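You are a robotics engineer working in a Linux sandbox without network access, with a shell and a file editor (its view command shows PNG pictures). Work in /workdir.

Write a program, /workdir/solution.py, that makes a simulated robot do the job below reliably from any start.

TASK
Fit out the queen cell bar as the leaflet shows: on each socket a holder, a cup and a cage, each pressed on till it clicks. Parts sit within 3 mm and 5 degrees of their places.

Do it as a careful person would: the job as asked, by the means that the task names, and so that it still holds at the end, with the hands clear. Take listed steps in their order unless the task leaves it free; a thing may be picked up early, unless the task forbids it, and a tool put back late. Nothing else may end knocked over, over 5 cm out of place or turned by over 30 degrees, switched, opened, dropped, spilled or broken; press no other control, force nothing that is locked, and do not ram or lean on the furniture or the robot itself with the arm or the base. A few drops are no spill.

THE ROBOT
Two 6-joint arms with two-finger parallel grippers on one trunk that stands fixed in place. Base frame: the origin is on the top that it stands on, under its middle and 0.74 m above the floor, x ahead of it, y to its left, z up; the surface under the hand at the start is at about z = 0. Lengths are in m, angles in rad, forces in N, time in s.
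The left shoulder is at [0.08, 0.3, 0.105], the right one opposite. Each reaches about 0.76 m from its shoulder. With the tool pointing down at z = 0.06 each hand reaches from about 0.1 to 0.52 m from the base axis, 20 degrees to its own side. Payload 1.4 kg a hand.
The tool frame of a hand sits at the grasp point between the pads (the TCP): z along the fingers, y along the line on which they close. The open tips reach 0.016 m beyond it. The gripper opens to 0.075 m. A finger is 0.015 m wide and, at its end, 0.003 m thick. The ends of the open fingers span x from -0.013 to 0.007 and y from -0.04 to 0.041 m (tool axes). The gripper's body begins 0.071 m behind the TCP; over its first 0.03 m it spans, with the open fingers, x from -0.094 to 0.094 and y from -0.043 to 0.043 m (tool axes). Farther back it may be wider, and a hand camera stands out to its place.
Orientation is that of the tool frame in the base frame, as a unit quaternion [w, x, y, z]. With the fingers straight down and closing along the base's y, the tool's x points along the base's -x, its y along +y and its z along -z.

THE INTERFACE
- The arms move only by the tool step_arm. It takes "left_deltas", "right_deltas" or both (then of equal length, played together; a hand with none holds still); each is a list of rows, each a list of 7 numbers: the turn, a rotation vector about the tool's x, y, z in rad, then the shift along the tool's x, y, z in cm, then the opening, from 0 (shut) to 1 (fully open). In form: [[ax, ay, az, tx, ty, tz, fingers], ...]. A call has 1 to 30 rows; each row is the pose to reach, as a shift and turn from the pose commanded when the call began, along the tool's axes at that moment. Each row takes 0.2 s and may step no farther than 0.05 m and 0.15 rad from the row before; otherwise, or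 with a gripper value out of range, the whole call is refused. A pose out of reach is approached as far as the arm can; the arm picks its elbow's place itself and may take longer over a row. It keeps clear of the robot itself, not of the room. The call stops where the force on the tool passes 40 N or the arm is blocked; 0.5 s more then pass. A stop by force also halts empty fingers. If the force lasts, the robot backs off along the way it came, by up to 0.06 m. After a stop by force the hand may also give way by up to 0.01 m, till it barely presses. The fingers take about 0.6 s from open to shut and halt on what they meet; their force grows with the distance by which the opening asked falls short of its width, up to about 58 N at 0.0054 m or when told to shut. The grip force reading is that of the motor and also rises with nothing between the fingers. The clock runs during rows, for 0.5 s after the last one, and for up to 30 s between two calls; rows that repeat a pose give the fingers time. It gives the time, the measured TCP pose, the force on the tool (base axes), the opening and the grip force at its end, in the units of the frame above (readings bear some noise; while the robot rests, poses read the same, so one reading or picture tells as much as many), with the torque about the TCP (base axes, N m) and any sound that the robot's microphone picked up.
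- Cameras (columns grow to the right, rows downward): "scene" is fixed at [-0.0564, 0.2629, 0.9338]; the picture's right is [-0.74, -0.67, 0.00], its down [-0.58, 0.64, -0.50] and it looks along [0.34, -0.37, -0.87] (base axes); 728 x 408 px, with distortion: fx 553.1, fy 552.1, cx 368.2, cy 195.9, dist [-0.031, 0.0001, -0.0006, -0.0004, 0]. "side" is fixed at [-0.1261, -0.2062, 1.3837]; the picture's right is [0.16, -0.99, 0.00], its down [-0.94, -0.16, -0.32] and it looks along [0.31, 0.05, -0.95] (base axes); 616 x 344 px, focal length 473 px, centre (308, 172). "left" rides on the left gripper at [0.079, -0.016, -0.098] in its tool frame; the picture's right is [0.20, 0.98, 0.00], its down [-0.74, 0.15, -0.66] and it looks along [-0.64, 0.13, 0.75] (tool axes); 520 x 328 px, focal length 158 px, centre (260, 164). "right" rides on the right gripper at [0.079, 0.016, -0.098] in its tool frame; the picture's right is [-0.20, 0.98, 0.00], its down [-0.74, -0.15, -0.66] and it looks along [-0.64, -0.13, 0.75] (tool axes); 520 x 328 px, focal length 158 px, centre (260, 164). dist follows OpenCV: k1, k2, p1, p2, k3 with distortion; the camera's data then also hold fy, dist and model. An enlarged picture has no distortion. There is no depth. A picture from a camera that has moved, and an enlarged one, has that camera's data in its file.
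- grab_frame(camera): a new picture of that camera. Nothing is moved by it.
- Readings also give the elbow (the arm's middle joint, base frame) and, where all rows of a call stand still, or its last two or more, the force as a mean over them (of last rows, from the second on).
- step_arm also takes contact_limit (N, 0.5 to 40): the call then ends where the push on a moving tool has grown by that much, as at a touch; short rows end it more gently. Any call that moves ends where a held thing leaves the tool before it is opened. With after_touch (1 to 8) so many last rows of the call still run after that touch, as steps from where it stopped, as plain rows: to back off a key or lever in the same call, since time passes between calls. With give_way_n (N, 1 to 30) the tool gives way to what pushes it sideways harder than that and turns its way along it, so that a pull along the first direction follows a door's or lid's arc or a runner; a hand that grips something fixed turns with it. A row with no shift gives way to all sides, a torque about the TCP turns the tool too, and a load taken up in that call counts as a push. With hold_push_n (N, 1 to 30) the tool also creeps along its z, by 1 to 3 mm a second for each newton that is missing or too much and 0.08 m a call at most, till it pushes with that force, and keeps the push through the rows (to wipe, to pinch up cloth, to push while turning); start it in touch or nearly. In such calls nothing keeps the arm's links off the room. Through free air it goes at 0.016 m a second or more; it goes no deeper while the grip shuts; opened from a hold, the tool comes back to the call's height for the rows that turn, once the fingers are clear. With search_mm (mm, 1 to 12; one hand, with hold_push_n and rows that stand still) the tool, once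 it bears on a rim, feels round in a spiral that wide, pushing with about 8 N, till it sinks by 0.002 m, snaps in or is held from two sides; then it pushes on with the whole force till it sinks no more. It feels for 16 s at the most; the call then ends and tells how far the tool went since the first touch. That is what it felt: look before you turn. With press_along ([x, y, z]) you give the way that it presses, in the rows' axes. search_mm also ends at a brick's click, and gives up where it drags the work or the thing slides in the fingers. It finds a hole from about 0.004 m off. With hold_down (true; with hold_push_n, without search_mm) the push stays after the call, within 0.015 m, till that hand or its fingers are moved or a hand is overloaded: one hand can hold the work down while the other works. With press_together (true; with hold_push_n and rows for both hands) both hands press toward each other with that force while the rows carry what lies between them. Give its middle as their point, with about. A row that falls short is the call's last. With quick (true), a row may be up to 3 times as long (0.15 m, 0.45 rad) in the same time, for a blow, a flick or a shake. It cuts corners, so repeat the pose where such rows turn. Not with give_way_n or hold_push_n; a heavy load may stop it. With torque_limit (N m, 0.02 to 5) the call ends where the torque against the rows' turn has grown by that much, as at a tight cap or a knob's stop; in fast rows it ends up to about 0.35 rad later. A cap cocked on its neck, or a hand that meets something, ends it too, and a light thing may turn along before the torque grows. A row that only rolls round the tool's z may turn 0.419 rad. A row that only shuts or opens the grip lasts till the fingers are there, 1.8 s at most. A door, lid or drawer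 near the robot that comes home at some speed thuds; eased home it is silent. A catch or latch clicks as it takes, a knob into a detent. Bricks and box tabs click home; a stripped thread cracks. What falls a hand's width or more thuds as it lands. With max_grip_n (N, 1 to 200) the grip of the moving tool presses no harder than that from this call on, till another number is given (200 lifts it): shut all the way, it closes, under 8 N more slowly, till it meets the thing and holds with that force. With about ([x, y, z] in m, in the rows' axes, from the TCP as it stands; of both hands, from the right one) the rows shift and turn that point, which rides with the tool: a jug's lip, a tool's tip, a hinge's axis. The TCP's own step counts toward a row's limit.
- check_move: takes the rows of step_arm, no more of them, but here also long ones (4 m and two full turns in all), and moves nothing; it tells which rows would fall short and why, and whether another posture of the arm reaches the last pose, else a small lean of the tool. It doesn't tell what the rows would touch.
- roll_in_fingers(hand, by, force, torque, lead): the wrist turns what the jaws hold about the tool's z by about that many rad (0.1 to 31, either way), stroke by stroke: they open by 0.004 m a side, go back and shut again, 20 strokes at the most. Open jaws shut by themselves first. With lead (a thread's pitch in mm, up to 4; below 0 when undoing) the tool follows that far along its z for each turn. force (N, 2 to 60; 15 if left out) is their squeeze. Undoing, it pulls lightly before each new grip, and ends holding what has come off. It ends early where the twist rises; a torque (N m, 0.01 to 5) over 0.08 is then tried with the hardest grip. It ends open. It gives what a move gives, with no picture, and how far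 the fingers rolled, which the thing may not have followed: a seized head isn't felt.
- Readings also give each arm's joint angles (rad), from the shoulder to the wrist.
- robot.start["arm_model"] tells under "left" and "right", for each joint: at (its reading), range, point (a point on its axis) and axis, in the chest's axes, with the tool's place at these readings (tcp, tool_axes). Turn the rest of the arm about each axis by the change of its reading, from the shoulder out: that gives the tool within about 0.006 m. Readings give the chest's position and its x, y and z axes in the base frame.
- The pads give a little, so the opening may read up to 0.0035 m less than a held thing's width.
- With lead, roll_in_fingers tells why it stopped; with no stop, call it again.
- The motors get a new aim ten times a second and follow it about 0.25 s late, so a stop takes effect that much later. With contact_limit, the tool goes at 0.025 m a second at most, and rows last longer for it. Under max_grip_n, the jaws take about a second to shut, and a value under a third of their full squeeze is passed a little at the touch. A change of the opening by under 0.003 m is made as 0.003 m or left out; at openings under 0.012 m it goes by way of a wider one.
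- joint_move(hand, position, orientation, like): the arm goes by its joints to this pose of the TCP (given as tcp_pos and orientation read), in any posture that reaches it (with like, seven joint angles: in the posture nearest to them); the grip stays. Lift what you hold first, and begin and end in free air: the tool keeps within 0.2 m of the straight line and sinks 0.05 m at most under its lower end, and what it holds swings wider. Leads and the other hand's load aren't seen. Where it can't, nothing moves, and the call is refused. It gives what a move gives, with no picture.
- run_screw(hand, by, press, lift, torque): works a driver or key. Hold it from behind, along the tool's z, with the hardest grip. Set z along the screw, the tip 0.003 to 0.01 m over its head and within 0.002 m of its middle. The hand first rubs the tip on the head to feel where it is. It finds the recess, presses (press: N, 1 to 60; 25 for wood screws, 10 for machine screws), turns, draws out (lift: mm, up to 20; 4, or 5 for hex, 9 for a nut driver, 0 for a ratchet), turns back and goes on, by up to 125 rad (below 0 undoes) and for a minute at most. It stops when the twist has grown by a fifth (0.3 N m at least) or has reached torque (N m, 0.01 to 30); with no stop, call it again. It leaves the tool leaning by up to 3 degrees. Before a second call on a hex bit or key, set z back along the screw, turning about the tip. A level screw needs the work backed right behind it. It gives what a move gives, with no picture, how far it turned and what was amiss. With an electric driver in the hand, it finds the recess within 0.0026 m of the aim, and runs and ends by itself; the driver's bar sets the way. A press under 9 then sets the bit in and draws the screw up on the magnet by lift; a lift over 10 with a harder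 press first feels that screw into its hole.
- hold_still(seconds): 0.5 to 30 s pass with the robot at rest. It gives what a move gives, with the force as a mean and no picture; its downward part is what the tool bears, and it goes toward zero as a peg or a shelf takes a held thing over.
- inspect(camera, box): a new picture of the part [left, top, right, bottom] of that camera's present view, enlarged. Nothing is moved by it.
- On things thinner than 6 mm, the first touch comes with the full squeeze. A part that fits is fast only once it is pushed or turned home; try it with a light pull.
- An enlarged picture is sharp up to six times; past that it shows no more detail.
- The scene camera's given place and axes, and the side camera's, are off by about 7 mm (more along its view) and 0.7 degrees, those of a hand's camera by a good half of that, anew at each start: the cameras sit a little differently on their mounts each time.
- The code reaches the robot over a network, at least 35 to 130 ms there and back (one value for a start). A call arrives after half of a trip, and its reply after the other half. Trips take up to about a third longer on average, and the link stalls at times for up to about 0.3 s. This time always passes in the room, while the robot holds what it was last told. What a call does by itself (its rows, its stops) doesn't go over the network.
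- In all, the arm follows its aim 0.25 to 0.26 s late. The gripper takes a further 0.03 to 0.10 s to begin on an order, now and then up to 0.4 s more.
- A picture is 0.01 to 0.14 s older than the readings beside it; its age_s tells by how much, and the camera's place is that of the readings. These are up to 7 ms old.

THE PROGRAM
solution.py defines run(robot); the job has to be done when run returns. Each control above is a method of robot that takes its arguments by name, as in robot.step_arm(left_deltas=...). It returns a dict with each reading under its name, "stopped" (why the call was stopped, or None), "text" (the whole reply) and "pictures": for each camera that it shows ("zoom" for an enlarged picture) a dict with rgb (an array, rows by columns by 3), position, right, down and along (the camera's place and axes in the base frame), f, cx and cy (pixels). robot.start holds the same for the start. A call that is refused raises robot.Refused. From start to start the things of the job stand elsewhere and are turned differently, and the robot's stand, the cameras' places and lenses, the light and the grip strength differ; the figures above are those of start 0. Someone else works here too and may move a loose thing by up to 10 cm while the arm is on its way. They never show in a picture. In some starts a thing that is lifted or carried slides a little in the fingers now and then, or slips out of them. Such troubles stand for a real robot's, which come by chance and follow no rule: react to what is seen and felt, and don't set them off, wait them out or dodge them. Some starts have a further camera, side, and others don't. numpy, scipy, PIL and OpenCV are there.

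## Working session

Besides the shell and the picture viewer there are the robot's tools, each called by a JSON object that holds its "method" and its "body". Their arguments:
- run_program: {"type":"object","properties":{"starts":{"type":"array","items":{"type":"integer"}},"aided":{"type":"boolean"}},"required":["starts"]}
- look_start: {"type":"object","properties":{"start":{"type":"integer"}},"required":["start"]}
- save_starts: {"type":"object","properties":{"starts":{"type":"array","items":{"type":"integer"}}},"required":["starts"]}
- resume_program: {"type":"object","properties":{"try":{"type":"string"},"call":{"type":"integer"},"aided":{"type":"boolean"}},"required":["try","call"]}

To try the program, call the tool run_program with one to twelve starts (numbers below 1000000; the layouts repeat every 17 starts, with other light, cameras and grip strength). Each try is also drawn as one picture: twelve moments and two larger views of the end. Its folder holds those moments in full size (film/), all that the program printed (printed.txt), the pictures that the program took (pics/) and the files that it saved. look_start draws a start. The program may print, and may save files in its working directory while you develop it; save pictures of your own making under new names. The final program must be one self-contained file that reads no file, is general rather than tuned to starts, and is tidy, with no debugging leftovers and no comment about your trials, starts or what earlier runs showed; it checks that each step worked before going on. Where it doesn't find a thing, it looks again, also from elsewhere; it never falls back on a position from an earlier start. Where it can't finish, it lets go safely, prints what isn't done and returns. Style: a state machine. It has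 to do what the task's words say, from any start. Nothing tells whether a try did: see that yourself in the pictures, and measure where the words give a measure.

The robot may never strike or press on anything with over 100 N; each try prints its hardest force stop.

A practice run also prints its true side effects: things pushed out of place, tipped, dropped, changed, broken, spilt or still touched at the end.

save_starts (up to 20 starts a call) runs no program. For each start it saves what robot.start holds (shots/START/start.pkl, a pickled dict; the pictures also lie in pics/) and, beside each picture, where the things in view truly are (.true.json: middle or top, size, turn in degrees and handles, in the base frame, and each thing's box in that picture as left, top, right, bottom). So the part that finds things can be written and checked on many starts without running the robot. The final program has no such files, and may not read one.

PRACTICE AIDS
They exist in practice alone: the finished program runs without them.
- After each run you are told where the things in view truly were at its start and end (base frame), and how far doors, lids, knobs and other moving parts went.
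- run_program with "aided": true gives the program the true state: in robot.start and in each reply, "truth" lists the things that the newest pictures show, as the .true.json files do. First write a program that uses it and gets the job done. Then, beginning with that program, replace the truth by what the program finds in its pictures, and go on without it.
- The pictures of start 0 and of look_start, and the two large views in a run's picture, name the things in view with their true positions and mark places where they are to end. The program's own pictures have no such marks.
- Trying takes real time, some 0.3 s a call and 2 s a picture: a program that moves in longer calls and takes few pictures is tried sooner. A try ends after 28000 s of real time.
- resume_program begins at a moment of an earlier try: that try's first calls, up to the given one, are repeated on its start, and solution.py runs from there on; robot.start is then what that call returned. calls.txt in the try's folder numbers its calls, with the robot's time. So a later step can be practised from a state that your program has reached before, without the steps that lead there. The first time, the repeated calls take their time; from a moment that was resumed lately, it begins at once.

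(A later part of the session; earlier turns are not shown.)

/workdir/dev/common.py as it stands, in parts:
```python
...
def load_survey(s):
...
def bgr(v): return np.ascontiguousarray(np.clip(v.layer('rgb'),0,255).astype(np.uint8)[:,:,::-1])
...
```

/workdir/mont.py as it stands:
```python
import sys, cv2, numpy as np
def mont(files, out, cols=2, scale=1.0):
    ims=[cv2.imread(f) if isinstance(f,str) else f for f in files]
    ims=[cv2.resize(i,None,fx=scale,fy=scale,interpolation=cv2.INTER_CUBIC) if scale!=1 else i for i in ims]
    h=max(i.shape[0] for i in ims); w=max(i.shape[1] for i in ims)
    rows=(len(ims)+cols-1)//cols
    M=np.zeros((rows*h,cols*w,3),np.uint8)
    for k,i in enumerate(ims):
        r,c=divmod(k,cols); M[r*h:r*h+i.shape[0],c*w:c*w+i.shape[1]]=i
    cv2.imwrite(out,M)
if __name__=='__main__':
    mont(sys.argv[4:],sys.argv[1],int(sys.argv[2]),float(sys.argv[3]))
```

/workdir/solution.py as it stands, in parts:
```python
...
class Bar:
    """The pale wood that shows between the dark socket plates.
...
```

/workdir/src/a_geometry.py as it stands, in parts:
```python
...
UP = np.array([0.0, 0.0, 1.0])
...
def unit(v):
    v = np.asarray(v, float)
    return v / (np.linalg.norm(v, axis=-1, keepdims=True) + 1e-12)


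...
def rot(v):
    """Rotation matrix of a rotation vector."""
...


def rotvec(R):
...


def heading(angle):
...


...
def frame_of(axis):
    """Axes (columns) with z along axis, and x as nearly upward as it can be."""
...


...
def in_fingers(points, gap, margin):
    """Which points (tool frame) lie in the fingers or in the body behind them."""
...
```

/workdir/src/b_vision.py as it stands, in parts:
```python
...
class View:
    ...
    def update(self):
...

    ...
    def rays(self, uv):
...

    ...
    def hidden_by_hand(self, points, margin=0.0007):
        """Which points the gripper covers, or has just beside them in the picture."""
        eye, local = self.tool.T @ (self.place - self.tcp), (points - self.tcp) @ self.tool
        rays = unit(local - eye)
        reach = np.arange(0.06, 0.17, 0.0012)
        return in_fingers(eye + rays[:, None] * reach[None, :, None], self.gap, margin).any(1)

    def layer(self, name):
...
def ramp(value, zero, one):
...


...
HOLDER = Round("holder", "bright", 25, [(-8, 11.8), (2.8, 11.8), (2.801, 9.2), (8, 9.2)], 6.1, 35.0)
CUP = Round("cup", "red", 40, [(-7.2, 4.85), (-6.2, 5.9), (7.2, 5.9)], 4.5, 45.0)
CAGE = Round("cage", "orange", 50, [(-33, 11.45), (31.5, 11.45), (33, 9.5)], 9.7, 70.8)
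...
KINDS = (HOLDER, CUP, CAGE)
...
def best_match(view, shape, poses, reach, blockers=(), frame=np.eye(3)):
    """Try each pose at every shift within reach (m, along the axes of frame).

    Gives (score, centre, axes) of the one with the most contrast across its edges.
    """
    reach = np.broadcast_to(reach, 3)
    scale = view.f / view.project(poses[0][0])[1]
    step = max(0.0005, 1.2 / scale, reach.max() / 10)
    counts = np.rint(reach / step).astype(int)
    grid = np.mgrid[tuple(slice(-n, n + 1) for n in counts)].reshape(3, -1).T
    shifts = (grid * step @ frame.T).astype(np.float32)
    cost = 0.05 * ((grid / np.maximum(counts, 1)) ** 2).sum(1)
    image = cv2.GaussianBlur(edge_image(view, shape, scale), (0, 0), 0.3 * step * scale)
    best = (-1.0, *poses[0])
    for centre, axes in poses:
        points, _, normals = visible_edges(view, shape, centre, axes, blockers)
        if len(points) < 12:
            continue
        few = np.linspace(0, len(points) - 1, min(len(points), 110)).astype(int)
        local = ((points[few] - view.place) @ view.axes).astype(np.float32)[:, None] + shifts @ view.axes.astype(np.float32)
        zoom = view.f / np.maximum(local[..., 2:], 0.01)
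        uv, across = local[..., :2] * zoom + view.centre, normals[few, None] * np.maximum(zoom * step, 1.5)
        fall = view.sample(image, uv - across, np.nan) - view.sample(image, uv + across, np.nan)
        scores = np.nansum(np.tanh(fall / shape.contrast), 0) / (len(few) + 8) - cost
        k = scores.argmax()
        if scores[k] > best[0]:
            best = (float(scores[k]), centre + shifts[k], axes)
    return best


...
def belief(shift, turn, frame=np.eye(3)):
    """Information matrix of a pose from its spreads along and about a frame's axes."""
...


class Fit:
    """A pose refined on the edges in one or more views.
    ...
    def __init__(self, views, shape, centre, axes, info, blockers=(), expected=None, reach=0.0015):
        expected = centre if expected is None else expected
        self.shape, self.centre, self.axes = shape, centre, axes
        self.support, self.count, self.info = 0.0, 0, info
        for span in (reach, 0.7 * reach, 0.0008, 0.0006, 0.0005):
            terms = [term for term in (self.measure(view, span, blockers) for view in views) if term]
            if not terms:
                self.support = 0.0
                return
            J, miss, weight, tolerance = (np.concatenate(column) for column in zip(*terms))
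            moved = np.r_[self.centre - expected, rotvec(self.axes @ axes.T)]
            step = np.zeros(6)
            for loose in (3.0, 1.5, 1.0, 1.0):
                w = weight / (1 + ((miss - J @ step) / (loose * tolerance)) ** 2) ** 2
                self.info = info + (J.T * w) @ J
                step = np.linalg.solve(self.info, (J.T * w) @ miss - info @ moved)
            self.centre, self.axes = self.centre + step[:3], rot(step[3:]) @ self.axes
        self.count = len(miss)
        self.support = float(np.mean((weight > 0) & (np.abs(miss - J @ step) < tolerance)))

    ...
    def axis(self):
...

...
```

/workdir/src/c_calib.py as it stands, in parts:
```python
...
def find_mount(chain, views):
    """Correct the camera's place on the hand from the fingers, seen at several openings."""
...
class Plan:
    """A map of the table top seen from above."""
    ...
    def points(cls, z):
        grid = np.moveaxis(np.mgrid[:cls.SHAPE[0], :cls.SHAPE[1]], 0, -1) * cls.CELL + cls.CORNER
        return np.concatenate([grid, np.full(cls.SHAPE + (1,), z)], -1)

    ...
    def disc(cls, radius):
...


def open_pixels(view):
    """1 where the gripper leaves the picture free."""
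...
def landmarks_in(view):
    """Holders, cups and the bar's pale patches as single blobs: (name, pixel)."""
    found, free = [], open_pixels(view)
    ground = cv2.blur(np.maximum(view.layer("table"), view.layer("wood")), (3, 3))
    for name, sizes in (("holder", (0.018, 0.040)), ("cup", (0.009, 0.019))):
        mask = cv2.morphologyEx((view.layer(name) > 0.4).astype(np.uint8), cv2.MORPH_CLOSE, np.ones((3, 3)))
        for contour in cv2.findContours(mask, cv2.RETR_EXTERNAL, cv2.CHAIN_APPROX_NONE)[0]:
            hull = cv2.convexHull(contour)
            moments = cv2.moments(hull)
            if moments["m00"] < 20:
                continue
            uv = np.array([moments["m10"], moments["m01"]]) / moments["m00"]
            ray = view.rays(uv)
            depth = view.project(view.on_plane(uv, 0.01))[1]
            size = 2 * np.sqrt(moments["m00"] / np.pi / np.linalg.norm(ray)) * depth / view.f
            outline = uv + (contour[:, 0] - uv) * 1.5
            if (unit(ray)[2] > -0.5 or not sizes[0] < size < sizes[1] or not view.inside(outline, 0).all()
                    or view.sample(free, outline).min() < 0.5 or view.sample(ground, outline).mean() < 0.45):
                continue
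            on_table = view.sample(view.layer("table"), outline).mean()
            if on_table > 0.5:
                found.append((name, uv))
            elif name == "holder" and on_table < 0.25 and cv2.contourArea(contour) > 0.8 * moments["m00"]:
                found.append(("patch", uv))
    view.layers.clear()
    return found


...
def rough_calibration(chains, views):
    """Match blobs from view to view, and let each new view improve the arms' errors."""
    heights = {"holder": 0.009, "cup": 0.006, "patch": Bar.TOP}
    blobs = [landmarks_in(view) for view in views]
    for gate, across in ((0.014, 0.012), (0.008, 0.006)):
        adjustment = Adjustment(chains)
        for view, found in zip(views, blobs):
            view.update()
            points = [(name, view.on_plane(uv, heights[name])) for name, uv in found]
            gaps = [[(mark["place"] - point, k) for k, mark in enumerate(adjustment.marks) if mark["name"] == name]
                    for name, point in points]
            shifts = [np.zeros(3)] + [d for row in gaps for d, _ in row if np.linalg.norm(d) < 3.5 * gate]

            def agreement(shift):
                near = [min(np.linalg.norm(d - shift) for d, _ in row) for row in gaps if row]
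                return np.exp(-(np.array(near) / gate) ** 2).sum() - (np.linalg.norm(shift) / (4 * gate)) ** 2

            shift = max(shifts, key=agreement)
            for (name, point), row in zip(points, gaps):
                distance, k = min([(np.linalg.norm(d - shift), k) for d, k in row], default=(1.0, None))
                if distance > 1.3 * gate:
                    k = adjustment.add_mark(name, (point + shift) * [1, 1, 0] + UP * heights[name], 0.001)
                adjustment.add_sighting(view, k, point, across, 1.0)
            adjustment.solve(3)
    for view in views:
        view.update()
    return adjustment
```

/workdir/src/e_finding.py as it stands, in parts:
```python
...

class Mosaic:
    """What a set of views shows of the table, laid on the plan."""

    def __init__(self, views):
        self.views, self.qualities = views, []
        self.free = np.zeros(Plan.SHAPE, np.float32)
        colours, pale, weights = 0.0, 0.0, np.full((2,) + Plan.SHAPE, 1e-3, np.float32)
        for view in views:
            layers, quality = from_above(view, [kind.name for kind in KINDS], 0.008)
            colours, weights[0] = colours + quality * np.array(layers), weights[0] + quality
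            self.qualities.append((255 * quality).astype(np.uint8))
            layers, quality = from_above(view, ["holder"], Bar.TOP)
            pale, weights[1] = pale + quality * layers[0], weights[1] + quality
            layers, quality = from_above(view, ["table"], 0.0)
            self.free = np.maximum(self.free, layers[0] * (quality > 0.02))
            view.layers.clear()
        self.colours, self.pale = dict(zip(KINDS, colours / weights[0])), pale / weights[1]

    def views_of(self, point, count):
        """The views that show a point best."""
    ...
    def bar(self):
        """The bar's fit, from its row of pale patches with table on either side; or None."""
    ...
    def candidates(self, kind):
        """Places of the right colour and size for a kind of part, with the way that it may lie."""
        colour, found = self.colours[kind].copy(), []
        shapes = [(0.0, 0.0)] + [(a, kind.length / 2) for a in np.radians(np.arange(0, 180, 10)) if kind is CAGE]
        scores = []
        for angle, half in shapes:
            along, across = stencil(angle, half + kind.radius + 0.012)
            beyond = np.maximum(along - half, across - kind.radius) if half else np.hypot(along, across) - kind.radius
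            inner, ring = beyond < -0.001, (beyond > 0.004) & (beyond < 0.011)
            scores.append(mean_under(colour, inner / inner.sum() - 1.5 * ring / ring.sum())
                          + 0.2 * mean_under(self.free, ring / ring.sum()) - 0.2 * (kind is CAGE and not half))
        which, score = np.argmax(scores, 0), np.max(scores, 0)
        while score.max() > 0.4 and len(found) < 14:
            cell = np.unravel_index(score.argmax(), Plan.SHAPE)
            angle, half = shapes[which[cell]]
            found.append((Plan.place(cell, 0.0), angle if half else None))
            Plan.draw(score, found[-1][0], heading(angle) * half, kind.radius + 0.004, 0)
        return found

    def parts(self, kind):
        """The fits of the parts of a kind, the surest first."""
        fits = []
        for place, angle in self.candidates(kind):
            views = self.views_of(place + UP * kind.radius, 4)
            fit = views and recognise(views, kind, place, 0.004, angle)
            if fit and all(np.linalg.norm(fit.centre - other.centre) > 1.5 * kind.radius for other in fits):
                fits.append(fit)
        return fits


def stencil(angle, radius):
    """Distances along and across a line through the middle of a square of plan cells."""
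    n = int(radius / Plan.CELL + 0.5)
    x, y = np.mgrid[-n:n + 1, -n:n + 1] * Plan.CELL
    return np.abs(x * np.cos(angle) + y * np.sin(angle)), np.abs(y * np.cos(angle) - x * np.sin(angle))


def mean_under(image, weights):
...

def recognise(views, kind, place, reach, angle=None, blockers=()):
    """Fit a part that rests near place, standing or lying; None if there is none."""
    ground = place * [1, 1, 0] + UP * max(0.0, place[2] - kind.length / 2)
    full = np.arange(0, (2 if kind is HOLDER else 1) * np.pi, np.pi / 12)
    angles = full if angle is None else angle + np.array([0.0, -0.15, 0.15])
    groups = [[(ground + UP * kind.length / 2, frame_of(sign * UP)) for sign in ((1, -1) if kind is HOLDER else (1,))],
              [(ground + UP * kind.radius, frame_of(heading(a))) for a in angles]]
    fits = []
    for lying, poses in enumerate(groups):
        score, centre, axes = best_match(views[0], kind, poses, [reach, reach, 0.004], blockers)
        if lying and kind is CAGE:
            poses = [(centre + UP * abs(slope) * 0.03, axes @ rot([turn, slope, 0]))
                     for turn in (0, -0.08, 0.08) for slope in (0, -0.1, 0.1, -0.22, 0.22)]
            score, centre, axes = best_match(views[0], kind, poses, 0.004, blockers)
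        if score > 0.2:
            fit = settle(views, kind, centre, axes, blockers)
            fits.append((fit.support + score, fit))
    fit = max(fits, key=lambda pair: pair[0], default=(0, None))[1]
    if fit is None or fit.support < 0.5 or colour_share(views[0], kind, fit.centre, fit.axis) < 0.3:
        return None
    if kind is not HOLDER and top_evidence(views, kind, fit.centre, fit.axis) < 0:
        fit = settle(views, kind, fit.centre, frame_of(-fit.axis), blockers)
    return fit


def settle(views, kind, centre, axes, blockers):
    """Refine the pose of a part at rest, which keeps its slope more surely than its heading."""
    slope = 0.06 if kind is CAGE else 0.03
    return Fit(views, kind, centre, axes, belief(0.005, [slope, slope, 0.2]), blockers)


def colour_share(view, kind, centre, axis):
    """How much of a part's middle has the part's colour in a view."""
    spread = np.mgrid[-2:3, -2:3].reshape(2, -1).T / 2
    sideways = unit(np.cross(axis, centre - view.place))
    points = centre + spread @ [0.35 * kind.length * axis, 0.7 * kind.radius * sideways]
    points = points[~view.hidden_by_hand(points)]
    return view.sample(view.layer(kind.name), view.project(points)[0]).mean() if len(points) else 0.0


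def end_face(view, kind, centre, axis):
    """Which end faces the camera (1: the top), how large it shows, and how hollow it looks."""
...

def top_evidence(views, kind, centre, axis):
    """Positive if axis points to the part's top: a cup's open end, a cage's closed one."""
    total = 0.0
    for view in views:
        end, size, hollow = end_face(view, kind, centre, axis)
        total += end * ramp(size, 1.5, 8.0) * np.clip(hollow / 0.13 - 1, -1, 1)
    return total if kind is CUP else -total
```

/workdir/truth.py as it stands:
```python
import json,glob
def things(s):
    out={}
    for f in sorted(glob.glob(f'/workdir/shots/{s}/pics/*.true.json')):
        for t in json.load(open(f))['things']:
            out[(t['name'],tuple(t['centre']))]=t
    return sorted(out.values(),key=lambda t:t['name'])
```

```bash
cd /workdir && python3 - <<'E'
s=open('/workdir/src/e_finding.py').read()
s=s.replace('''        self.colours, self.pale = dict(zip(KINDS, colours / weights[0])), pale / weights[1]
''','''        self.bulky = cv2.morphologyEx((self.free < 0.5).astype(np.uint8), cv2.MORPH_OPEN, Plan.disc(0.05)) > 0
        self.colours, self.pale = dict(zip(KINDS, colours / weights[0])), pale / weights[1]
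''')
s=s.replace("colour, found = self.colours[kind].copy(), []","colour, found = self.colours[kind], []")
s=s.replace("np.argmax(scores, 0), np.max(scores, 0)","np.argmax(scores, 0), np.max(scores, 0) * ~self.bulky")
a=s.index('    def parts(self, kind):');b=s.index('def stencil')
s=s[:a]+'''    def sightings(self, kind):
        """For each part of a kind, the surest first: its fits in the views that show it best."""
        groups = []
        for place, angle in self.candidates(kind):
            fits = [recognise(view, kind, place, 0.005, angle) for view in self.views_of(place + UP * kind.radius, 4)]
            fits = sorted(filter(None, fits), key=lambda fit: -fit.support)
            if fits and all(np.linalg.norm(fits[0].centre - other[0].centre) > 1.5 * kind.radius for other in groups):
                groups.append(fits)
        return groups


'''+s[b:]
a=s.index('def recognise');b=s.index('def colour_share')
s=s[:a]+'''def recognise(view, kind, place, reach, angle=None, blockers=()):
    """Fit a part that rests near place, standing or lying; None if there is none."""
    ground = place * [1, 1, 0] + UP * max(0.0, place[2] - kind.length / 2)
    full = np.arange(0, (2 if kind is HOLDER else 1) * np.pi, np.pi / 12)
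    angles = full if angle is None else angle + np.array([0.0, -0.15, 0.15])
    groups = [[(ground + UP * kind.length / 2, frame_of(sign * UP)) for sign in ((1, -1) if kind is HOLDER else (1,))],
              [(ground + UP * kind.radius, frame_of(heading(a))) for a in angles]]
    fits = []
    for lying, poses in enumerate(groups):
        score, centre, axes = best_match(view, kind, poses, [reach, reach, 0.004], blockers)
        if lying and kind is CAGE:
            poses = [(centre + UP * abs(slope) * 0.03, axes @ rot([turn, slope, 0]))
                     for turn in (0, -0.08, 0.08) for slope in (0, -0.1, 0.1, -0.22, 0.22)]
            score, centre, axes = best_match(view, kind, poses, 0.004, blockers)
        if score > 0.2:
            fit = settle(view, kind, centre, axes, blockers)
            fits.append((fit.support + score, fit))
    fit = max(fits, key=lambda pair: pair[0], default=(0, None))[1]
    if fit is None or fit.support < 0.6 or colour_share(view, kind, fit.centre, fit.axis) < 0.3:
        return None
    if kind is not HOLDER and top_evidence(fit) < 0:
        fit = settle(view, kind, fit.centre, frame_of(-fit.axis), blockers)
    return fit


def settle(view, kind, centre, axes, blockers):
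    """Refine the pose of a part at rest, which keeps its slope more surely than its heading."""
    slope = 0.06 if kind is CAGE else 0.03
    return Fit([view], kind, centre, axes, belief(0.005, [slope, slope, 0.2]), blockers)


'''+s[b:]
a=s.index('def top_evidence')
s=s[:a]+'''def top_evidence(fit):
    """Positive if the fit's axis points to the part's top: a cup's open end, a cage's closed one."""
    end, size, hollow = end_face(fit.views[0], fit.shape, fit.centre, fit.axis)
    return end * ramp(size, 1.5, 8.0) * np.clip(hollow / 0.13 - 1, -1, 1) * (1 if fit.shape is CUP else -1)
'''
open('/workdir/src/e_finding.py','w').write(s)
s=open('/workdir/src/b_vision.py').read()
s=s.replace("self.shape, self.centre, self.axes = shape, centre, axes","self.views, self.shape, self.centre, self.axes = views, shape, centre, axes")
open('/workdir/src/b_vision.py','w').write(s)
E
cd dev && cat > t8.py <<'E'
from common import *
import resource
ims=[]
for s in map(int,sys.argv[1:]):
    chains,views,gv=load_survey(s)
    for h,ch in chains.items(): find_mount(ch,gv[h])
    rough_calibration(list(chains.values()),views)
    t=time.time();M=Mosaic(views);t1=time.time();b=M.bar();t2=time.time();T=things(s)
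    print(s,'bar',b.centre*1e3,np.degrees(rotvec(b.axes)),'%.2f'%b.support,'t %.1f %.1f'%(t1-t,t2-t1))
    for kind in KINDS:
        t=time.time();F=M.sightings(kind);X=np.array([t['centre'] for t in T if t['name'].endswith(kind.name)]);e=[]
        for g in F:
            f=g[0];d=X-f.centre;d=d[np.linalg.norm(d,axis=1).argmin()]
            e.append('(%.0f,%.0f,%.0f|n%d %.2f az%.1f)'%(*d*1e3,len(g),f.support,f.axis[2]))
        print('  ',kind.name,len(M.candidates(kind)),len(F),'t%.1f'%(time.time()-t),*e)
        if kind is CAGE:
            for pl,an in M.candidates(kind)[:5]:
                for v in M.views_of(pl+UP*.012,4)[:3]:
                    f=recognise(v,kind,pl,.005,an)
                    if f is None and len(ims)<40: ims.append(cv2.resize(bgr(v),(200,200)))
print(resource.getrusage(0).ru_maxrss/1e3)
mont(ims,'/workdir/v/a.png',8,1)
E
python3 t8.py 0 1 3 4 7 11 14 15
```

```text
0 bar [ 223.65 -180.19   23.09] [  0.41   0.41 -89.95] 0.55 t 3.9 1.8
   holder 12 7 t23.2 (11,-1,2|n4 0.87 az1.0) (13,-1,4|n4 0.96 az1.0) (11,-1,3|n4 0.90 az1.0) (11,1,4|n4 0.96 az1.0) (11,-5,3|n4 0.97 az0.0) (207,94,-16|n1 0.61 az-0.0) (91,2,-8|n2 0.88 az0.1)
   cup 5 5 t4.1 (13,1,-3|n4 0.99 az0.0) (13,1,5|n4 0.93 az0.0) (13,-4,2|n4 1.00 az-0.0) (14,-3,0|n4 1.00 az0.0) (9,-1,6|n4 1.00 az0.0)
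   cage 6 5 t6.2 (8,5,6|n2 0.98 az0.0) (10,-2,2|n4 0.99 az0.0) (11,1,1|n4 0.97 az0.0) (12,-3,3|n4 0.99 az-0.0) (13,-1,4|n4 1.00 az0.0)
1 bar [ 245.86 -180.1    23.77] [  0.43   0.43 -89.72] 0.56 t 2.3 1.0
   holder 11 5 t19.9 (-12,-2,2|n4 0.94 az1.0) (-9,-1,-2|n4 0.86 az1.0) (-11,-2,1|n4 0.91 az1.0) (-10,-1,2|n4 0.94 az1.0) (-13,-1,3|n4 0.97 az1.0)
   cup 6 5 t3.1 (-8,-4,1|n4 0.99 az-0.0) (-9,0,-0|n4 1.00 az-0.0) (-12,-2,2|n4 1.00 az0.0) (-9,-1,3|n4 0.96 az0.0) (-13,-3,4|n4 1.00 az0.0)
   cage 4 4 t4.3 (-12,-0,3|n4 1.00 az0.0) (-11,-1,0|n4 1.00 az0.0) (-13,-0,1|n3 0.99 az0.0) (-10,0,-1|n4 0.97 az0.0)
3 bar [ 135.43 -227.81   26.4 ] [ -0.18  -0.07 -90.41] 0.80 t 2.0 0.8
   holder 10 5 t12.0 (-0,-1,6|n4 1.00 az-1.0) (-1,-3,2|n4 0.96 az1.0) (-3,-1,2|n4 0.92 az1.0) (-2,-1,3|n4 0.96 az1.0) (-1,-4,1|n4 0.91 az1.0)
   cup 5 5 t3.2 (-1,0,3|n4 0.97 az0.0) (-2,0,-0|n4 0.96 az-0.0) (-3,0,2|n4 1.00 az0.0) (-4,-1,2|n4 1.00 az0.0) (-1,-2,-1|n4 1.00 az0.0)
   cage 6 5 t3.8 (2,1,0|n1 0.81 az-0.0) (-0,0,0|n4 1.00 az0.0) (2,1,2|n1 1.00 az0.0) (0,-1,-2|n2 0.90 az-0.0) (-2,-1,0|n4 0.99 az0.0)
4 bar [ 219.47 -182.22   23.01] [  0.2    0.27 -90.3 ] 0.77 t 2.0 0.9
   holder 12 5 t21.4 (13,4,1|n4 0.95 az1.0) (16,1,1|n4 0.93 az1.0) (15,6,3|n4 0.92 az1.0) (14,7,5|n4 0.95 az1.0) (12,6,6|n4 0.91 az1.0)
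   cup 5 5 t3.8 (14,3,4|n4 0.99 az0.0) (13,6,4|n4 1.00 az0.0) (14,1,4|n4 0.99 az0.0) (15,6,-2|n4 1.00 az-0.0) (12,2,7|n4 1.00 az-0.0)
   cage 8 5 t5.1 (16,1,-4|n2 0.96 az-0.0) (17,2,1|n4 0.98 az-0.0) (17,3,2|n4 0.98 az-0.0) (17,4,2|n2 1.00 az0.0) (14,3,2|n4 0.99 az0.2)
7 bar [238.01 163.95  24.08] [ -0.47  -0.54 -90.25] 0.73 t 1.9 0.9
   holder 11 6 t15.4 (-4,6,3|n4 0.98 az1.0) (-7,6,3|n4 0.99 az1.0) (-6,6,4|n4 0.99 az1.0) (-5,6,2|n4 0.98 az1.0) (-6,6,2|n4 0.95 az1.0) (93,133,2|n3 0.80 az0.0)
   cup 5 5 t2.4 (-4,7,0|n4 1.00 az0.0) (-1,4,-4|n4 1.00 az-0.1) (-6,5,2|n2 1.00 az0.0) (-0,8,-2|n4 0.95 az-0.0) (-6,5,0|n1 1.00 az0.0)
   cage 5 5 t5.4 (-1,6,-2|n4 0.99 az0.0) (-4,-4,11|n4 1.00 az0.0) (-8,-5,14|n4 1.00 az0.0) (-4,-5,11|n3 0.95 az0.0) (-2,5,-4|n3 1.00 az0.1)
11 bar [ 236.31 -226.     24.88] [ -0.1   -0.01 -89.87] 0.64 t 2.0 1.1
   holder 12 7 t16.5 (-2,-3,1|n4 0.97 az1.0) (-1,-3,-2|n4 0.96 az1.0) (-1,-5,1|n4 0.96 az1.0) (-1,-4,-1|n4 0.95 az1.0) (-4,-5,3|n4 0.99 az-0.0) (116,-67,-10|n2 0.70 az-0.0) (-77,143,-14|n2 0.69 az0.0)
   cup 5 5 t2.9 (121,41,2|n4 1.00 az-0.0) (4,-2,-8|n4 1.00 az1.0) (4,-5,-11|n4 0.98 az-1.0) (-3,-4,5|n4 1.00 az-0.0) (0,-6,1|n4 1.00 az0.0)
   cage 5 4 t3.4 (-4,-5,4|n3 1.00 az0.0) (-3,-3,2|n4 1.00 az0.0) (0,-3,1|n4 1.00 az0.0) (-3,-5,4|n4 1.00 az-0.0)
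14 bar [184.53  23.56  23.55] [  0.05   0.07 -89.71] 0.59 t 2.0 1.1
   holder 7 5 t8.9 (1,-1,2|n4 0.92 az1.0) (-0,-3,-0|n4 0.94 az1.0) (-1,-2,1|n4 0.94 az1.0) (-1,-2,2|n4 0.95 az1.0) (2,-3,-0|n4 0.98 az1.0)
   cup 5 5 t2.8 (1,-4,-1|n4 0.98 az-0.0) (-1,-0,7|n4 0.94 az0.0) (0,2,-9|n4 1.00 az-1.0) (0,-3,1|n4 1.00 az-0.0) (-2,-4,1|n4 1.00 az0.0)
   cage 5 5 t5.7 (0,-3,0|n4 1.00 az-0.0) (-3,-2,4|n3 1.00 az-0.0) (-3,-3,1|n4 0.98 az0.0) (1,-5,3|n4 1.00 az0.0) (-1,-5,2|n4 0.91 az0.0)
15 bar [ 185.13 -134.63   24.26] [  0.1    0.13 -90.46] 0.82 t 2.0 0.9
   holder 12 6 t12.3 (-2,6,2|n4 0.96 az1.0) (0,8,3|n4 0.94 az1.0) (-2,7,1|n4 0.92 az1.0) (-2,6,4|n4 0.97 az1.0) (-37,-115,-10|n2 0.82 az0.0) (-42,-133,-4|n1 0.71 az0.0)
   cup 5 5 t2.8 (-2,5,-1|n4 0.97 az0.0) (-3,5,4|n4 0.99 az0.0) (0,3,-2|n4 1.00 az0.0) (1,6,0|n4 1.00 az0.0) (4,2,-0|n2 1.00 az-0.0)
   cage 8 5 t6.6 (2,6,4|n3 1.00 az0.0) (1,5,1|n4 1.00 az0.0) (4,8,0|n4 0.98 az-0.0) (-1,6,2|n4 0.98 az0.0) (1,5,1|n4 0.93 az0.0)
330.824
```

View /workdir/v/a.png

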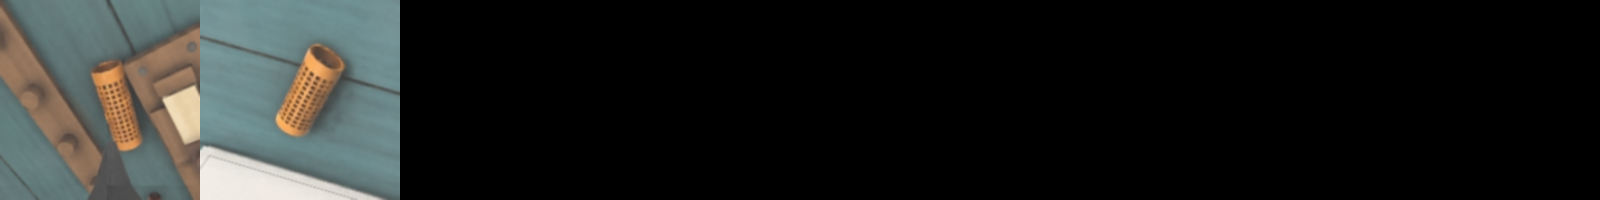

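```bash
cd /workdir && python3 - <<'E'
s=open('/workdir/src/e_finding.py').read()
a=s.index('    def sightings(self, kind):');b=s.index('def stencil')
s=s[:a]+'''    def parts(self, kind, bar):
        """The parts of a kind that are not on the bar, the surest first."""
        parts = []
        for place, angle in self.candidates(kind):
            views = self.views_of(place + UP * kind.radius, 3)
            on_bar = np.all(np.abs((place - bar.centre) @ bar.axes)[:2] < [Bar.HALF_LENGTH, Bar.HALF_WIDTH])
            part = None if on_bar or not views else recognise(views, kind, place, 0.006, angle)
            if part and all(np.linalg.norm(part.centre - other.centre) > 1.5 * kind.radius for other in parts):
                parts.append(part)
        return parts


'''+s[b:]
a=s.index('def recognise');b=s.index('def colour_share')
s=s[:a]+'''def recognise(views, kind, place, reach, angle=None, blockers=()):
    """The part that rests near place, standing or lying; None if there is none."""
    ground = place * [1, 1, 0] + UP * max(0.0, place[2] - kind.length / 2)
    full = np.arange(0, (2 if kind is HOLDER else 1) * np.pi, np.pi / 12)
    angles = full if angle is None else angle + np.array([0.0, -0.15, 0.15])
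    attitudes = [[(ground + UP * kind.length / 2, frame_of(sign * UP))] for sign in (1, -1)[:1 + (kind is HOLDER)]]
    attitudes.append([(ground + UP * kind.radius, frame_of(heading(a))) for a in angles])
    best, fits = 0.0, []
    for poses in attitudes:
        trials = []
        for view in views:
            trials.append(match_at_rest(view, kind, poses, reach, blockers))
            if trials[-1][0] > 1.3:
                poses = [(poses[0][0], trials[-1][1].axes)]
        merit = sum(merit for merit, _ in trials)
        if merit > best:
            best, fits = merit, [fit for merit, fit in trials if merit > 1.05 and fit.support > 0.6]
    fits = [fit for fit in fits if colour_share(fit.views[0], kind, fit.centre, fit.axis) > 0.3]
    if not fits:
        return None
    axis = fits[0].axis
    if kind is not HOLDER and sum(top_evidence(fit) * np.sign(fit.axis @ axis) for fit in fits) < 0:
        axis = -axis
    return Part(kind, np.median([fit.centre for fit in fits], 0), axis)


def match_at_rest(view, kind, poses, reach, blockers):
    """(merit, fit) of the best of these resting poses; a lying cage may also slope."""
    height = poses[0][0][2]
    score, centre, axes = best_match(view, kind, poses, [reach, reach, 0.004], blockers)
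    if kind is CAGE and abs(axes[2, 2]) < 0.5:
        poses = [(centre + UP * abs(slope) * 0.03, axes @ rot([turn, slope, 0]))
                 for turn in (0, -0.08, 0.08) for slope in (0, -0.1, 0.1, -0.22, 0.22)]
        score, centre, axes = best_match(view, kind, poses, 0.004, blockers)
    if score < 0.2:
        return 0.0, None
    slope = 0.06 if kind is CAGE else 0.03
    fit = Fit([view], kind, centre, axes, belief([0.01, 0.01, 0.003], [slope, slope, 0.2]), blockers,
              expected=np.r_[centre[:2], height])
    return score + fit.support, fit


'''+s[b:]
s=s.replace('''class Mosaic:''','''class Part:
    def __init__(self, kind, centre, axis):
        self.kind, self.centre, self.axis = kind, centre, axis


class Mosaic:''')
s=s.replace("+ 0.2 * mean_under(self.free, ring / ring.sum()) - 0.2 * (kind is CAGE and not half))","+ 0.2 * mean_under(self.free, ring / ring.sum()))")
s=s.replace("while score.max() > 0.4 and","while score.max() > 0.3 and")
open('/workdir/src/e_finding.py','w').write(s)
s=open('/workdir/src/c_calib.py').read()
s=s.replace('("cup", (0.009, 0.019))):','("cup", (0.009, 0.019)), ("cage", (0.035, 0.052))):')
s=s.replace('''mask = cv2.morphologyEx((view.layer(name) > 0.4).astype(np.uint8), cv2.MORPH_CLOSE, np.ones((3, 3)))''','''mask = cv2.morphologyEx((view.layer(name) > 0.4).astype(np.uint8), cv2.MORPH_CLOSE, np.ones((5, 5)))''')
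s=s.replace('outline = uv + (contour[:, 0] - uv) * 1.5','outline = contour[:, 0] + unit(contour[:, 0] - uv) * 0.005 * view.f / depth')
s=s.replace('''heights = {"holder": 0.009, "cup": 0.006, "patch": Bar.TOP}''','''heights = {"holder": 0.008, "cup": 0.006, "cage": 0.012, "patch": Bar.TOP}''')
s=s.replace('''UP * heights[name], 0.001)''','''UP * heights[name],
                                            0.004 if name == "cage" else 0.001)''')
s=s.replace('"""Holders, cups and the bar\'s pale patches as single blobs','"""Parts and the bar\'s pale patches as single blobs')
open('/workdir/src/c_calib.py','w').write(s)
E
cd dev && cat > t8.py <<'E'
from common import *
import resource
ims=[]
def main():
  for s in map(int,sys.argv[1:]):
    chains,views,gv=load_survey(s)
    for h,ch in chains.items(): find_mount(ch,gv[h])
    adj=rough_calibration(list(chains.values()),views)
    t=time.time();M=Mosaic(views);t1=time.time();b=M.bar();t2=time.time();T=things(s)
    print(s,'bar',b.centre*1e3,np.degrees(rotvec(b.axes)),'%.2f'%b.support,'t %.1f %.1f'%(t1-t,t2-t1),{n:sum(adj.marks[x[1]]['name']==n for x in adj.sightings) for n in('holder','cup','cage','patch')})
    for kind in KINDS:
        t=time.time();F=M.parts(kind,b);X=np.array([t['centre'] for t in T if t['name'].endswith(kind.name)]);e=[]
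        for f in F:
            d=X-f.centre;d=d[np.linalg.norm(d,axis=1).argmin()]
            e.append('(%.0f,%.0f,%.0f|%.1f)'%(*d*1e3,f.axis[2]))
        print('  ',kind.name,len(M.candidates(kind)),len(F),'t%.1f'%(time.time()-t),*e)
  print(resource.getrusage(0).ru_maxrss/1e3)
main()
E
python3 t8.py 0 1 3 4 7 11 14 15; python3 -m cProfile -s tottime t8.py 0 | head -30 | tail -22
```

```text
0 bar [ 223.74 -180.12   22.56] [  0.48   0.49 -89.94] 0.59 t 2.0 0.8 {'holder': 37, 'cup': 27, 'cage': 7, 'patch': 3}
   holder 13 5 t2.8 (12,-1,3|1.0) (11,-1,4|1.0) (12,-2,3|1.0) (11,-1,4|1.0) (13,-2,3|1.0)
   cup 8 5 t2.8 (11,-1,4|0.0) (12,-3,3|0.0) (13,-1,3|0.0) (13,-1,0|-0.0) (14,-2,3|0.0)
   cage 14 5 t7.5 (9,1,4|-0.0) (10,-2,5|0.0) (12,-0,2|0.0) (13,-3,3|0.1) (13,-1,3|0.0)
1 bar [ 245.98 -180.06   23.53] [  0.27   0.26 -89.57] 0.66 t 1.7 0.8 {'holder': 44, 'cup': 31, 'cage': 10, 'patch': 0}
   holder 12 5 t3.1 (-11,-0,2|1.0) (-8,-1,5|-1.0) (-10,-1,1|1.0) (-9,-2,2|1.0) (-12,-3,3|1.0)
   cup 7 5 t1.9 (-10,-2,2|-0.1) (-14,-0,4|-0.0) (-9,-0,2|-0.0) (-11,-2,2|0.0) (-10,-2,3|0.0)
   cage 14 5 t9.1 (-12,-2,3|-0.0) (-10,-2,1|0.0) (-14,1,3|-0.0) (-10,-1,1|-0.1) (-12,-0,1|1.0)
3 bar [ 135.19 -227.98   25.51] [ -0.16  -0.06 -90.34] 0.81 t 1.8 0.8 {'holder': 31, 'cup': 34, 'cage': 10, 'patch': 2}
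   holder 14 5 t6.5 (0,-2,2|1.0) (-0,-2,6|-1.0) (-2,-1,2|1.0) (-1,-2,1|1.0) (-1,-1,4|1.0)
   cup 6 5 t2.3 (1,-0,4|-0.0) (-1,-0,1|-0.0) (-1,-1,1|-0.0) (-0,-1,1|-0.0) (-2,-1,2|-0.0)
   cage 14 5 t7.4 (3,2,1|-0.2) (1,-0,3|-0.1) (1,-1,2|0.0) (0,1,1|-0.1) (-2,-1,1|-0.0)
4 bar [ 219.78 -182.62   22.37] [  0.25   0.32 -90.22] 0.81 t 1.9 0.8 {'holder': 29, 'cup': 32, 'cage': 6, 'patch': 1}
   holder 14 5 t5.3 (14,4,1|1.0) (15,3,-2|1.0) (15,5,2|1.0) (15,6,4|1.0) (15,6,4|1.0)
   cup 6 5 t2.0 (14,5,2|-0.0) (14,4,0|0.0) (16,3,1|-0.0) (16,2,3|0.0) (16,3,1|-0.0)
   cage 14 5 t7.1 (15,1,-0|-0.0) (17,2,1|0.0) (16,3,5|-0.0) (17,5,4|0.0) (16,3,2|0.1)
7 bar [240.3  163.31  23.81] [ -0.3   -0.33 -90.36] 0.72 t 2.0 0.9 {'holder': 33, 'cup': 19, 'cage': 9, 'patch': 5}
   holder 14 5 t4.1 (-6,7,2|1.0) (-7,7,3|1.0) (-8,8,4|1.0) (-7,8,3|1.0) (-8,9,3|1.0)
   cup 10 5 t4.2 (-5,8,1|0.0) (-5,8,0|0.0) (-8,8,2|0.0) (-3,8,-1|-0.0) (-8,7,1|-0.0)
   cage 14 5 t10.5 (-4,8,1|-0.0) (-1,-3,10|-0.1) (-1,-5,7|0.0) (-4,1,5|0.0) (-3,6,-1|0.1)
11 bar [ 236.2  -225.86   24.22] [ -0.09   0.01 -89.72] 0.59 t 1.8 0.8 {'holder': 44, 'cup': 32, 'cage': 7, 'patch': 1}
   holder 13 5 t3.3 (-1,-4,6|-1.0) (0,-4,0|1.0) (-0,-2,0|1.0) (1,-4,1|1.0) (2,-8,3|1.0)
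   cup 7 5 t1.7 (-1,-5,0|-0.0) (124,43,1|-0.0) (-0,-4,2|0.0) (3,-9,3|-0.0) (0,-5,-0|0.0)
   cage 14 4 t5.8 (-2,-5,4|-0.0) (-1,-4,2|0.0) (-0,-4,2|-0.0) (-2,-5,5|0.1)
14 bar [184.19  22.68  23.69] [  0.21   0.21 -89.74] 0.73 t 2.0 1.0 {'holder': 39, 'cup': 29, 'cage': 6, 'patch': 2}
   holder 10 5 t4.0 (1,-3,2|1.0) (1,-3,1|1.0) (0,-4,2|1.0) (0,-4,2|1.0) (1,-3,2|1.0)
   cup 6 5 t1.5 (1,-6,1|-0.0) (0,-4,5|-0.0) (0,-4,2|-0.0) (1,-5,3|-0.1) (2,-4,1|0.0)
   cage 14 5 t10.0 (1,-4,3|-0.0) (-0,-3,3|-0.1) (-2,-4,4|-0.0) (0,-4,3|-0.1) (0,-5,4|0.0)
15 bar [ 185.02 -134.54   23.78] [  0.14   0.18 -90.45] 0.84 t 1.8 0.8 {'holder': 34, 'cup': 25, 'cage': 6, 'patch': 9}
   holder 14 5 t4.6 (-1,6,1|1.0) (-0,5,2|1.0) (-2,7,1|1.0) (0,6,5|1.0) (4,3,-0|1.0)
   cup 6 5 t1.8 (-2,5,0|0.0) (-0,4,4|0.1) (2,5,1|-0.0) (0,6,-1|-0.0) (0,6,2|-0.0)
   cage 14 5 t9.5 (2,6,3|-0.0) (1,5,2|-0.0) (2,6,1|-0.0) (0,6,3|-0.0) (1,5,2|0.0)
283.764

   ncalls  tottime  percall  cumtime  percall filename:lineno(function)
      221    6.940    0.031   11.715    0.053 b_vision.py:257(best_match)
      144    1.763    0.012    1.763    0.012 {filter2D}
     4925    1.715    0.000    1.715    0.000 {remap}
    78514    0.735    0.000    1.042    0.000 _index_tricks_impl.py:344(__getitem__)
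     1866    0.656    0.000    1.523    0.001 b_vision.py:48(hidden_by_hand)
    51712    0.627    0.000    0.627    0.000 {method 'astype' of 'numpy.ndarray' objects}
      198    0.586    0.003    0.586    0.003 b_vision.py:71(chroma)
    33533    0.464    0.000    0.464    0.000 {built-in method numpy._core._multiarray_umath.interp}
     3631    0.422    0.000    0.640    0.000 b_vision.py:133(in_outline)
     1866    0.406    0.000    0.812    0.000 a_geometry.py:203(in_fingers)
     7426    0.376    0.000    0.376    0.000 b_vision.py:32(project)
     1743    0.363    0.000    2.711    0.002 b_vision.py:147(edges)
    10458    0.349    0.000    0.764    0.000 a_geometry.py:110(frames)
     1356    0.244    0.000    0.357    0.000 b_vision.py:77(ramp)
    16664    0.239    0.000    0.810    0.000 numeric.py:1556(cross)
    40155    0.237    0.000    0.237    0.000 {method 'reduce' of 'numpy.ufunc' objects}
   100149    0.200    0.000    0.309    0.000 numeric.py:1420(normalize_axis_tuple)
    13909    0.200    0.000    0.202    0.000 _methods.py:98(_clip)
       30    0.181    0.006    1.961    0.065 c_calib.py:132(solve)
     5588    0.163    0.000    0.607    0.000 a_geometry.py:149(gravity_load)
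```

```bash
cd /workdir && python3 - <<'E'
s=open('/workdir/src/b_vision.py').read()
a=s.index("        few = np.linspace(0, len(points) - 1");b=s.index("        k = scores.argmax()")
s=s[:a]+'''        few = np.linspace(0, len(points) - 1, min(len(points), 90)).astype(int)
        x, y, z = ((points[few] - view.place) @ view.axes).T.astype(np.float32)[..., None] + seen[:, None]
        zoom = view.f / np.maximum(z, 0.01)
        u, v = x * zoom + float(view.centre[0]), y * zoom + float(view.centre[1])
        du, dv = (normals[few] * max(scale * step, 1.5)).T.astype(np.float32)[..., None]
        inner, outer = (cv2.remap(image, u + k * du, v + k * dv, cv2.INTER_LINEAR, borderValue=np.nan) for k in (-1, 1))
        scores = np.nansum(np.tanh(inner - outer), 0) / (len(few) + 7) - cost
'''+s[b:]
s=s.replace('''    shifts = (grid * step @ frame.T).astype(np.float32)
''','''    shifts = grid * step @ frame.T
    seen = np.ascontiguousarray((shifts @ view.axes).T, np.float32)
''')
s=s.replace("(0, 0), 0.3 * step * scale)\n","(0, 0), 0.3 * step * scale) / shape.contrast\n")
s=s.replace('''        reach = np.arange(0.06, 0.17, 0.0012)
        return in_fingers(eye + rays[:, None] * reach[None, :, None], self.gap, margin).any(1)''','''        reach = (np.arange(0.007 + margin - 1e-5, -0.05, -0.0015) - eye[0]) / np.minimum(rays[:, :1], -1e-3)
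        return in_fingers(eye + rays[:, None] * reach[..., None], self.gap, margin).any(1)''')
open('/workdir/src/b_vision.py','w').write(s)
s=open('/workdir/src/c_calib.py').read()
s=s.replace('''        grid = np.moveaxis(np.mgrid[:cls.SHAPE[0], :cls.SHAPE[1]], 0, -1) * cls.CELL + cls.CORNER
''','''        grid = np.moveaxis(np.indices(cls.SHAPE), 0, -1) * cls.CELL + cls.CORNER
''')
open('/workdir/src/c_calib.py','w').write(s)
E
cd dev && cat > t9.py <<'E'
from common import *
chains,views,gv=load_survey(7)
for h,ch in chains.items(): find_mount(ch,gv[h])
ims=[]
for v in views[:3]+views[9:12]:
    v.update();im=bgr(v);im[open_pixels(v)<.5]//=2
    m=cv2.morphologyEx((v.layer('cage') > 0.4).astype(np.uint8), cv2.MORPH_CLOSE, np.ones((5, 5)))
    cv2.drawContours(im,cv2.findContours(m,0,1)[0],-1,(0,255,0),1)
    m=cv2.morphologyEx((v.layer('holder') > 0.4).astype(np.uint8), cv2.MORPH_CLOSE, np.ones((5, 5)))
    cv2.drawContours(im,cv2.findContours(m,0,1)[0],-1,(255,0,0),1)
    for n,uv in landmarks_in(v): cv2.circle(im,tuple(uv.astype(int)),6,(255,0,255),-1)
    ims.append(im)
mont(ims,'/workdir/v/a.png',2,.8)
E
python3 t9.py
```

```text
(no output)
```

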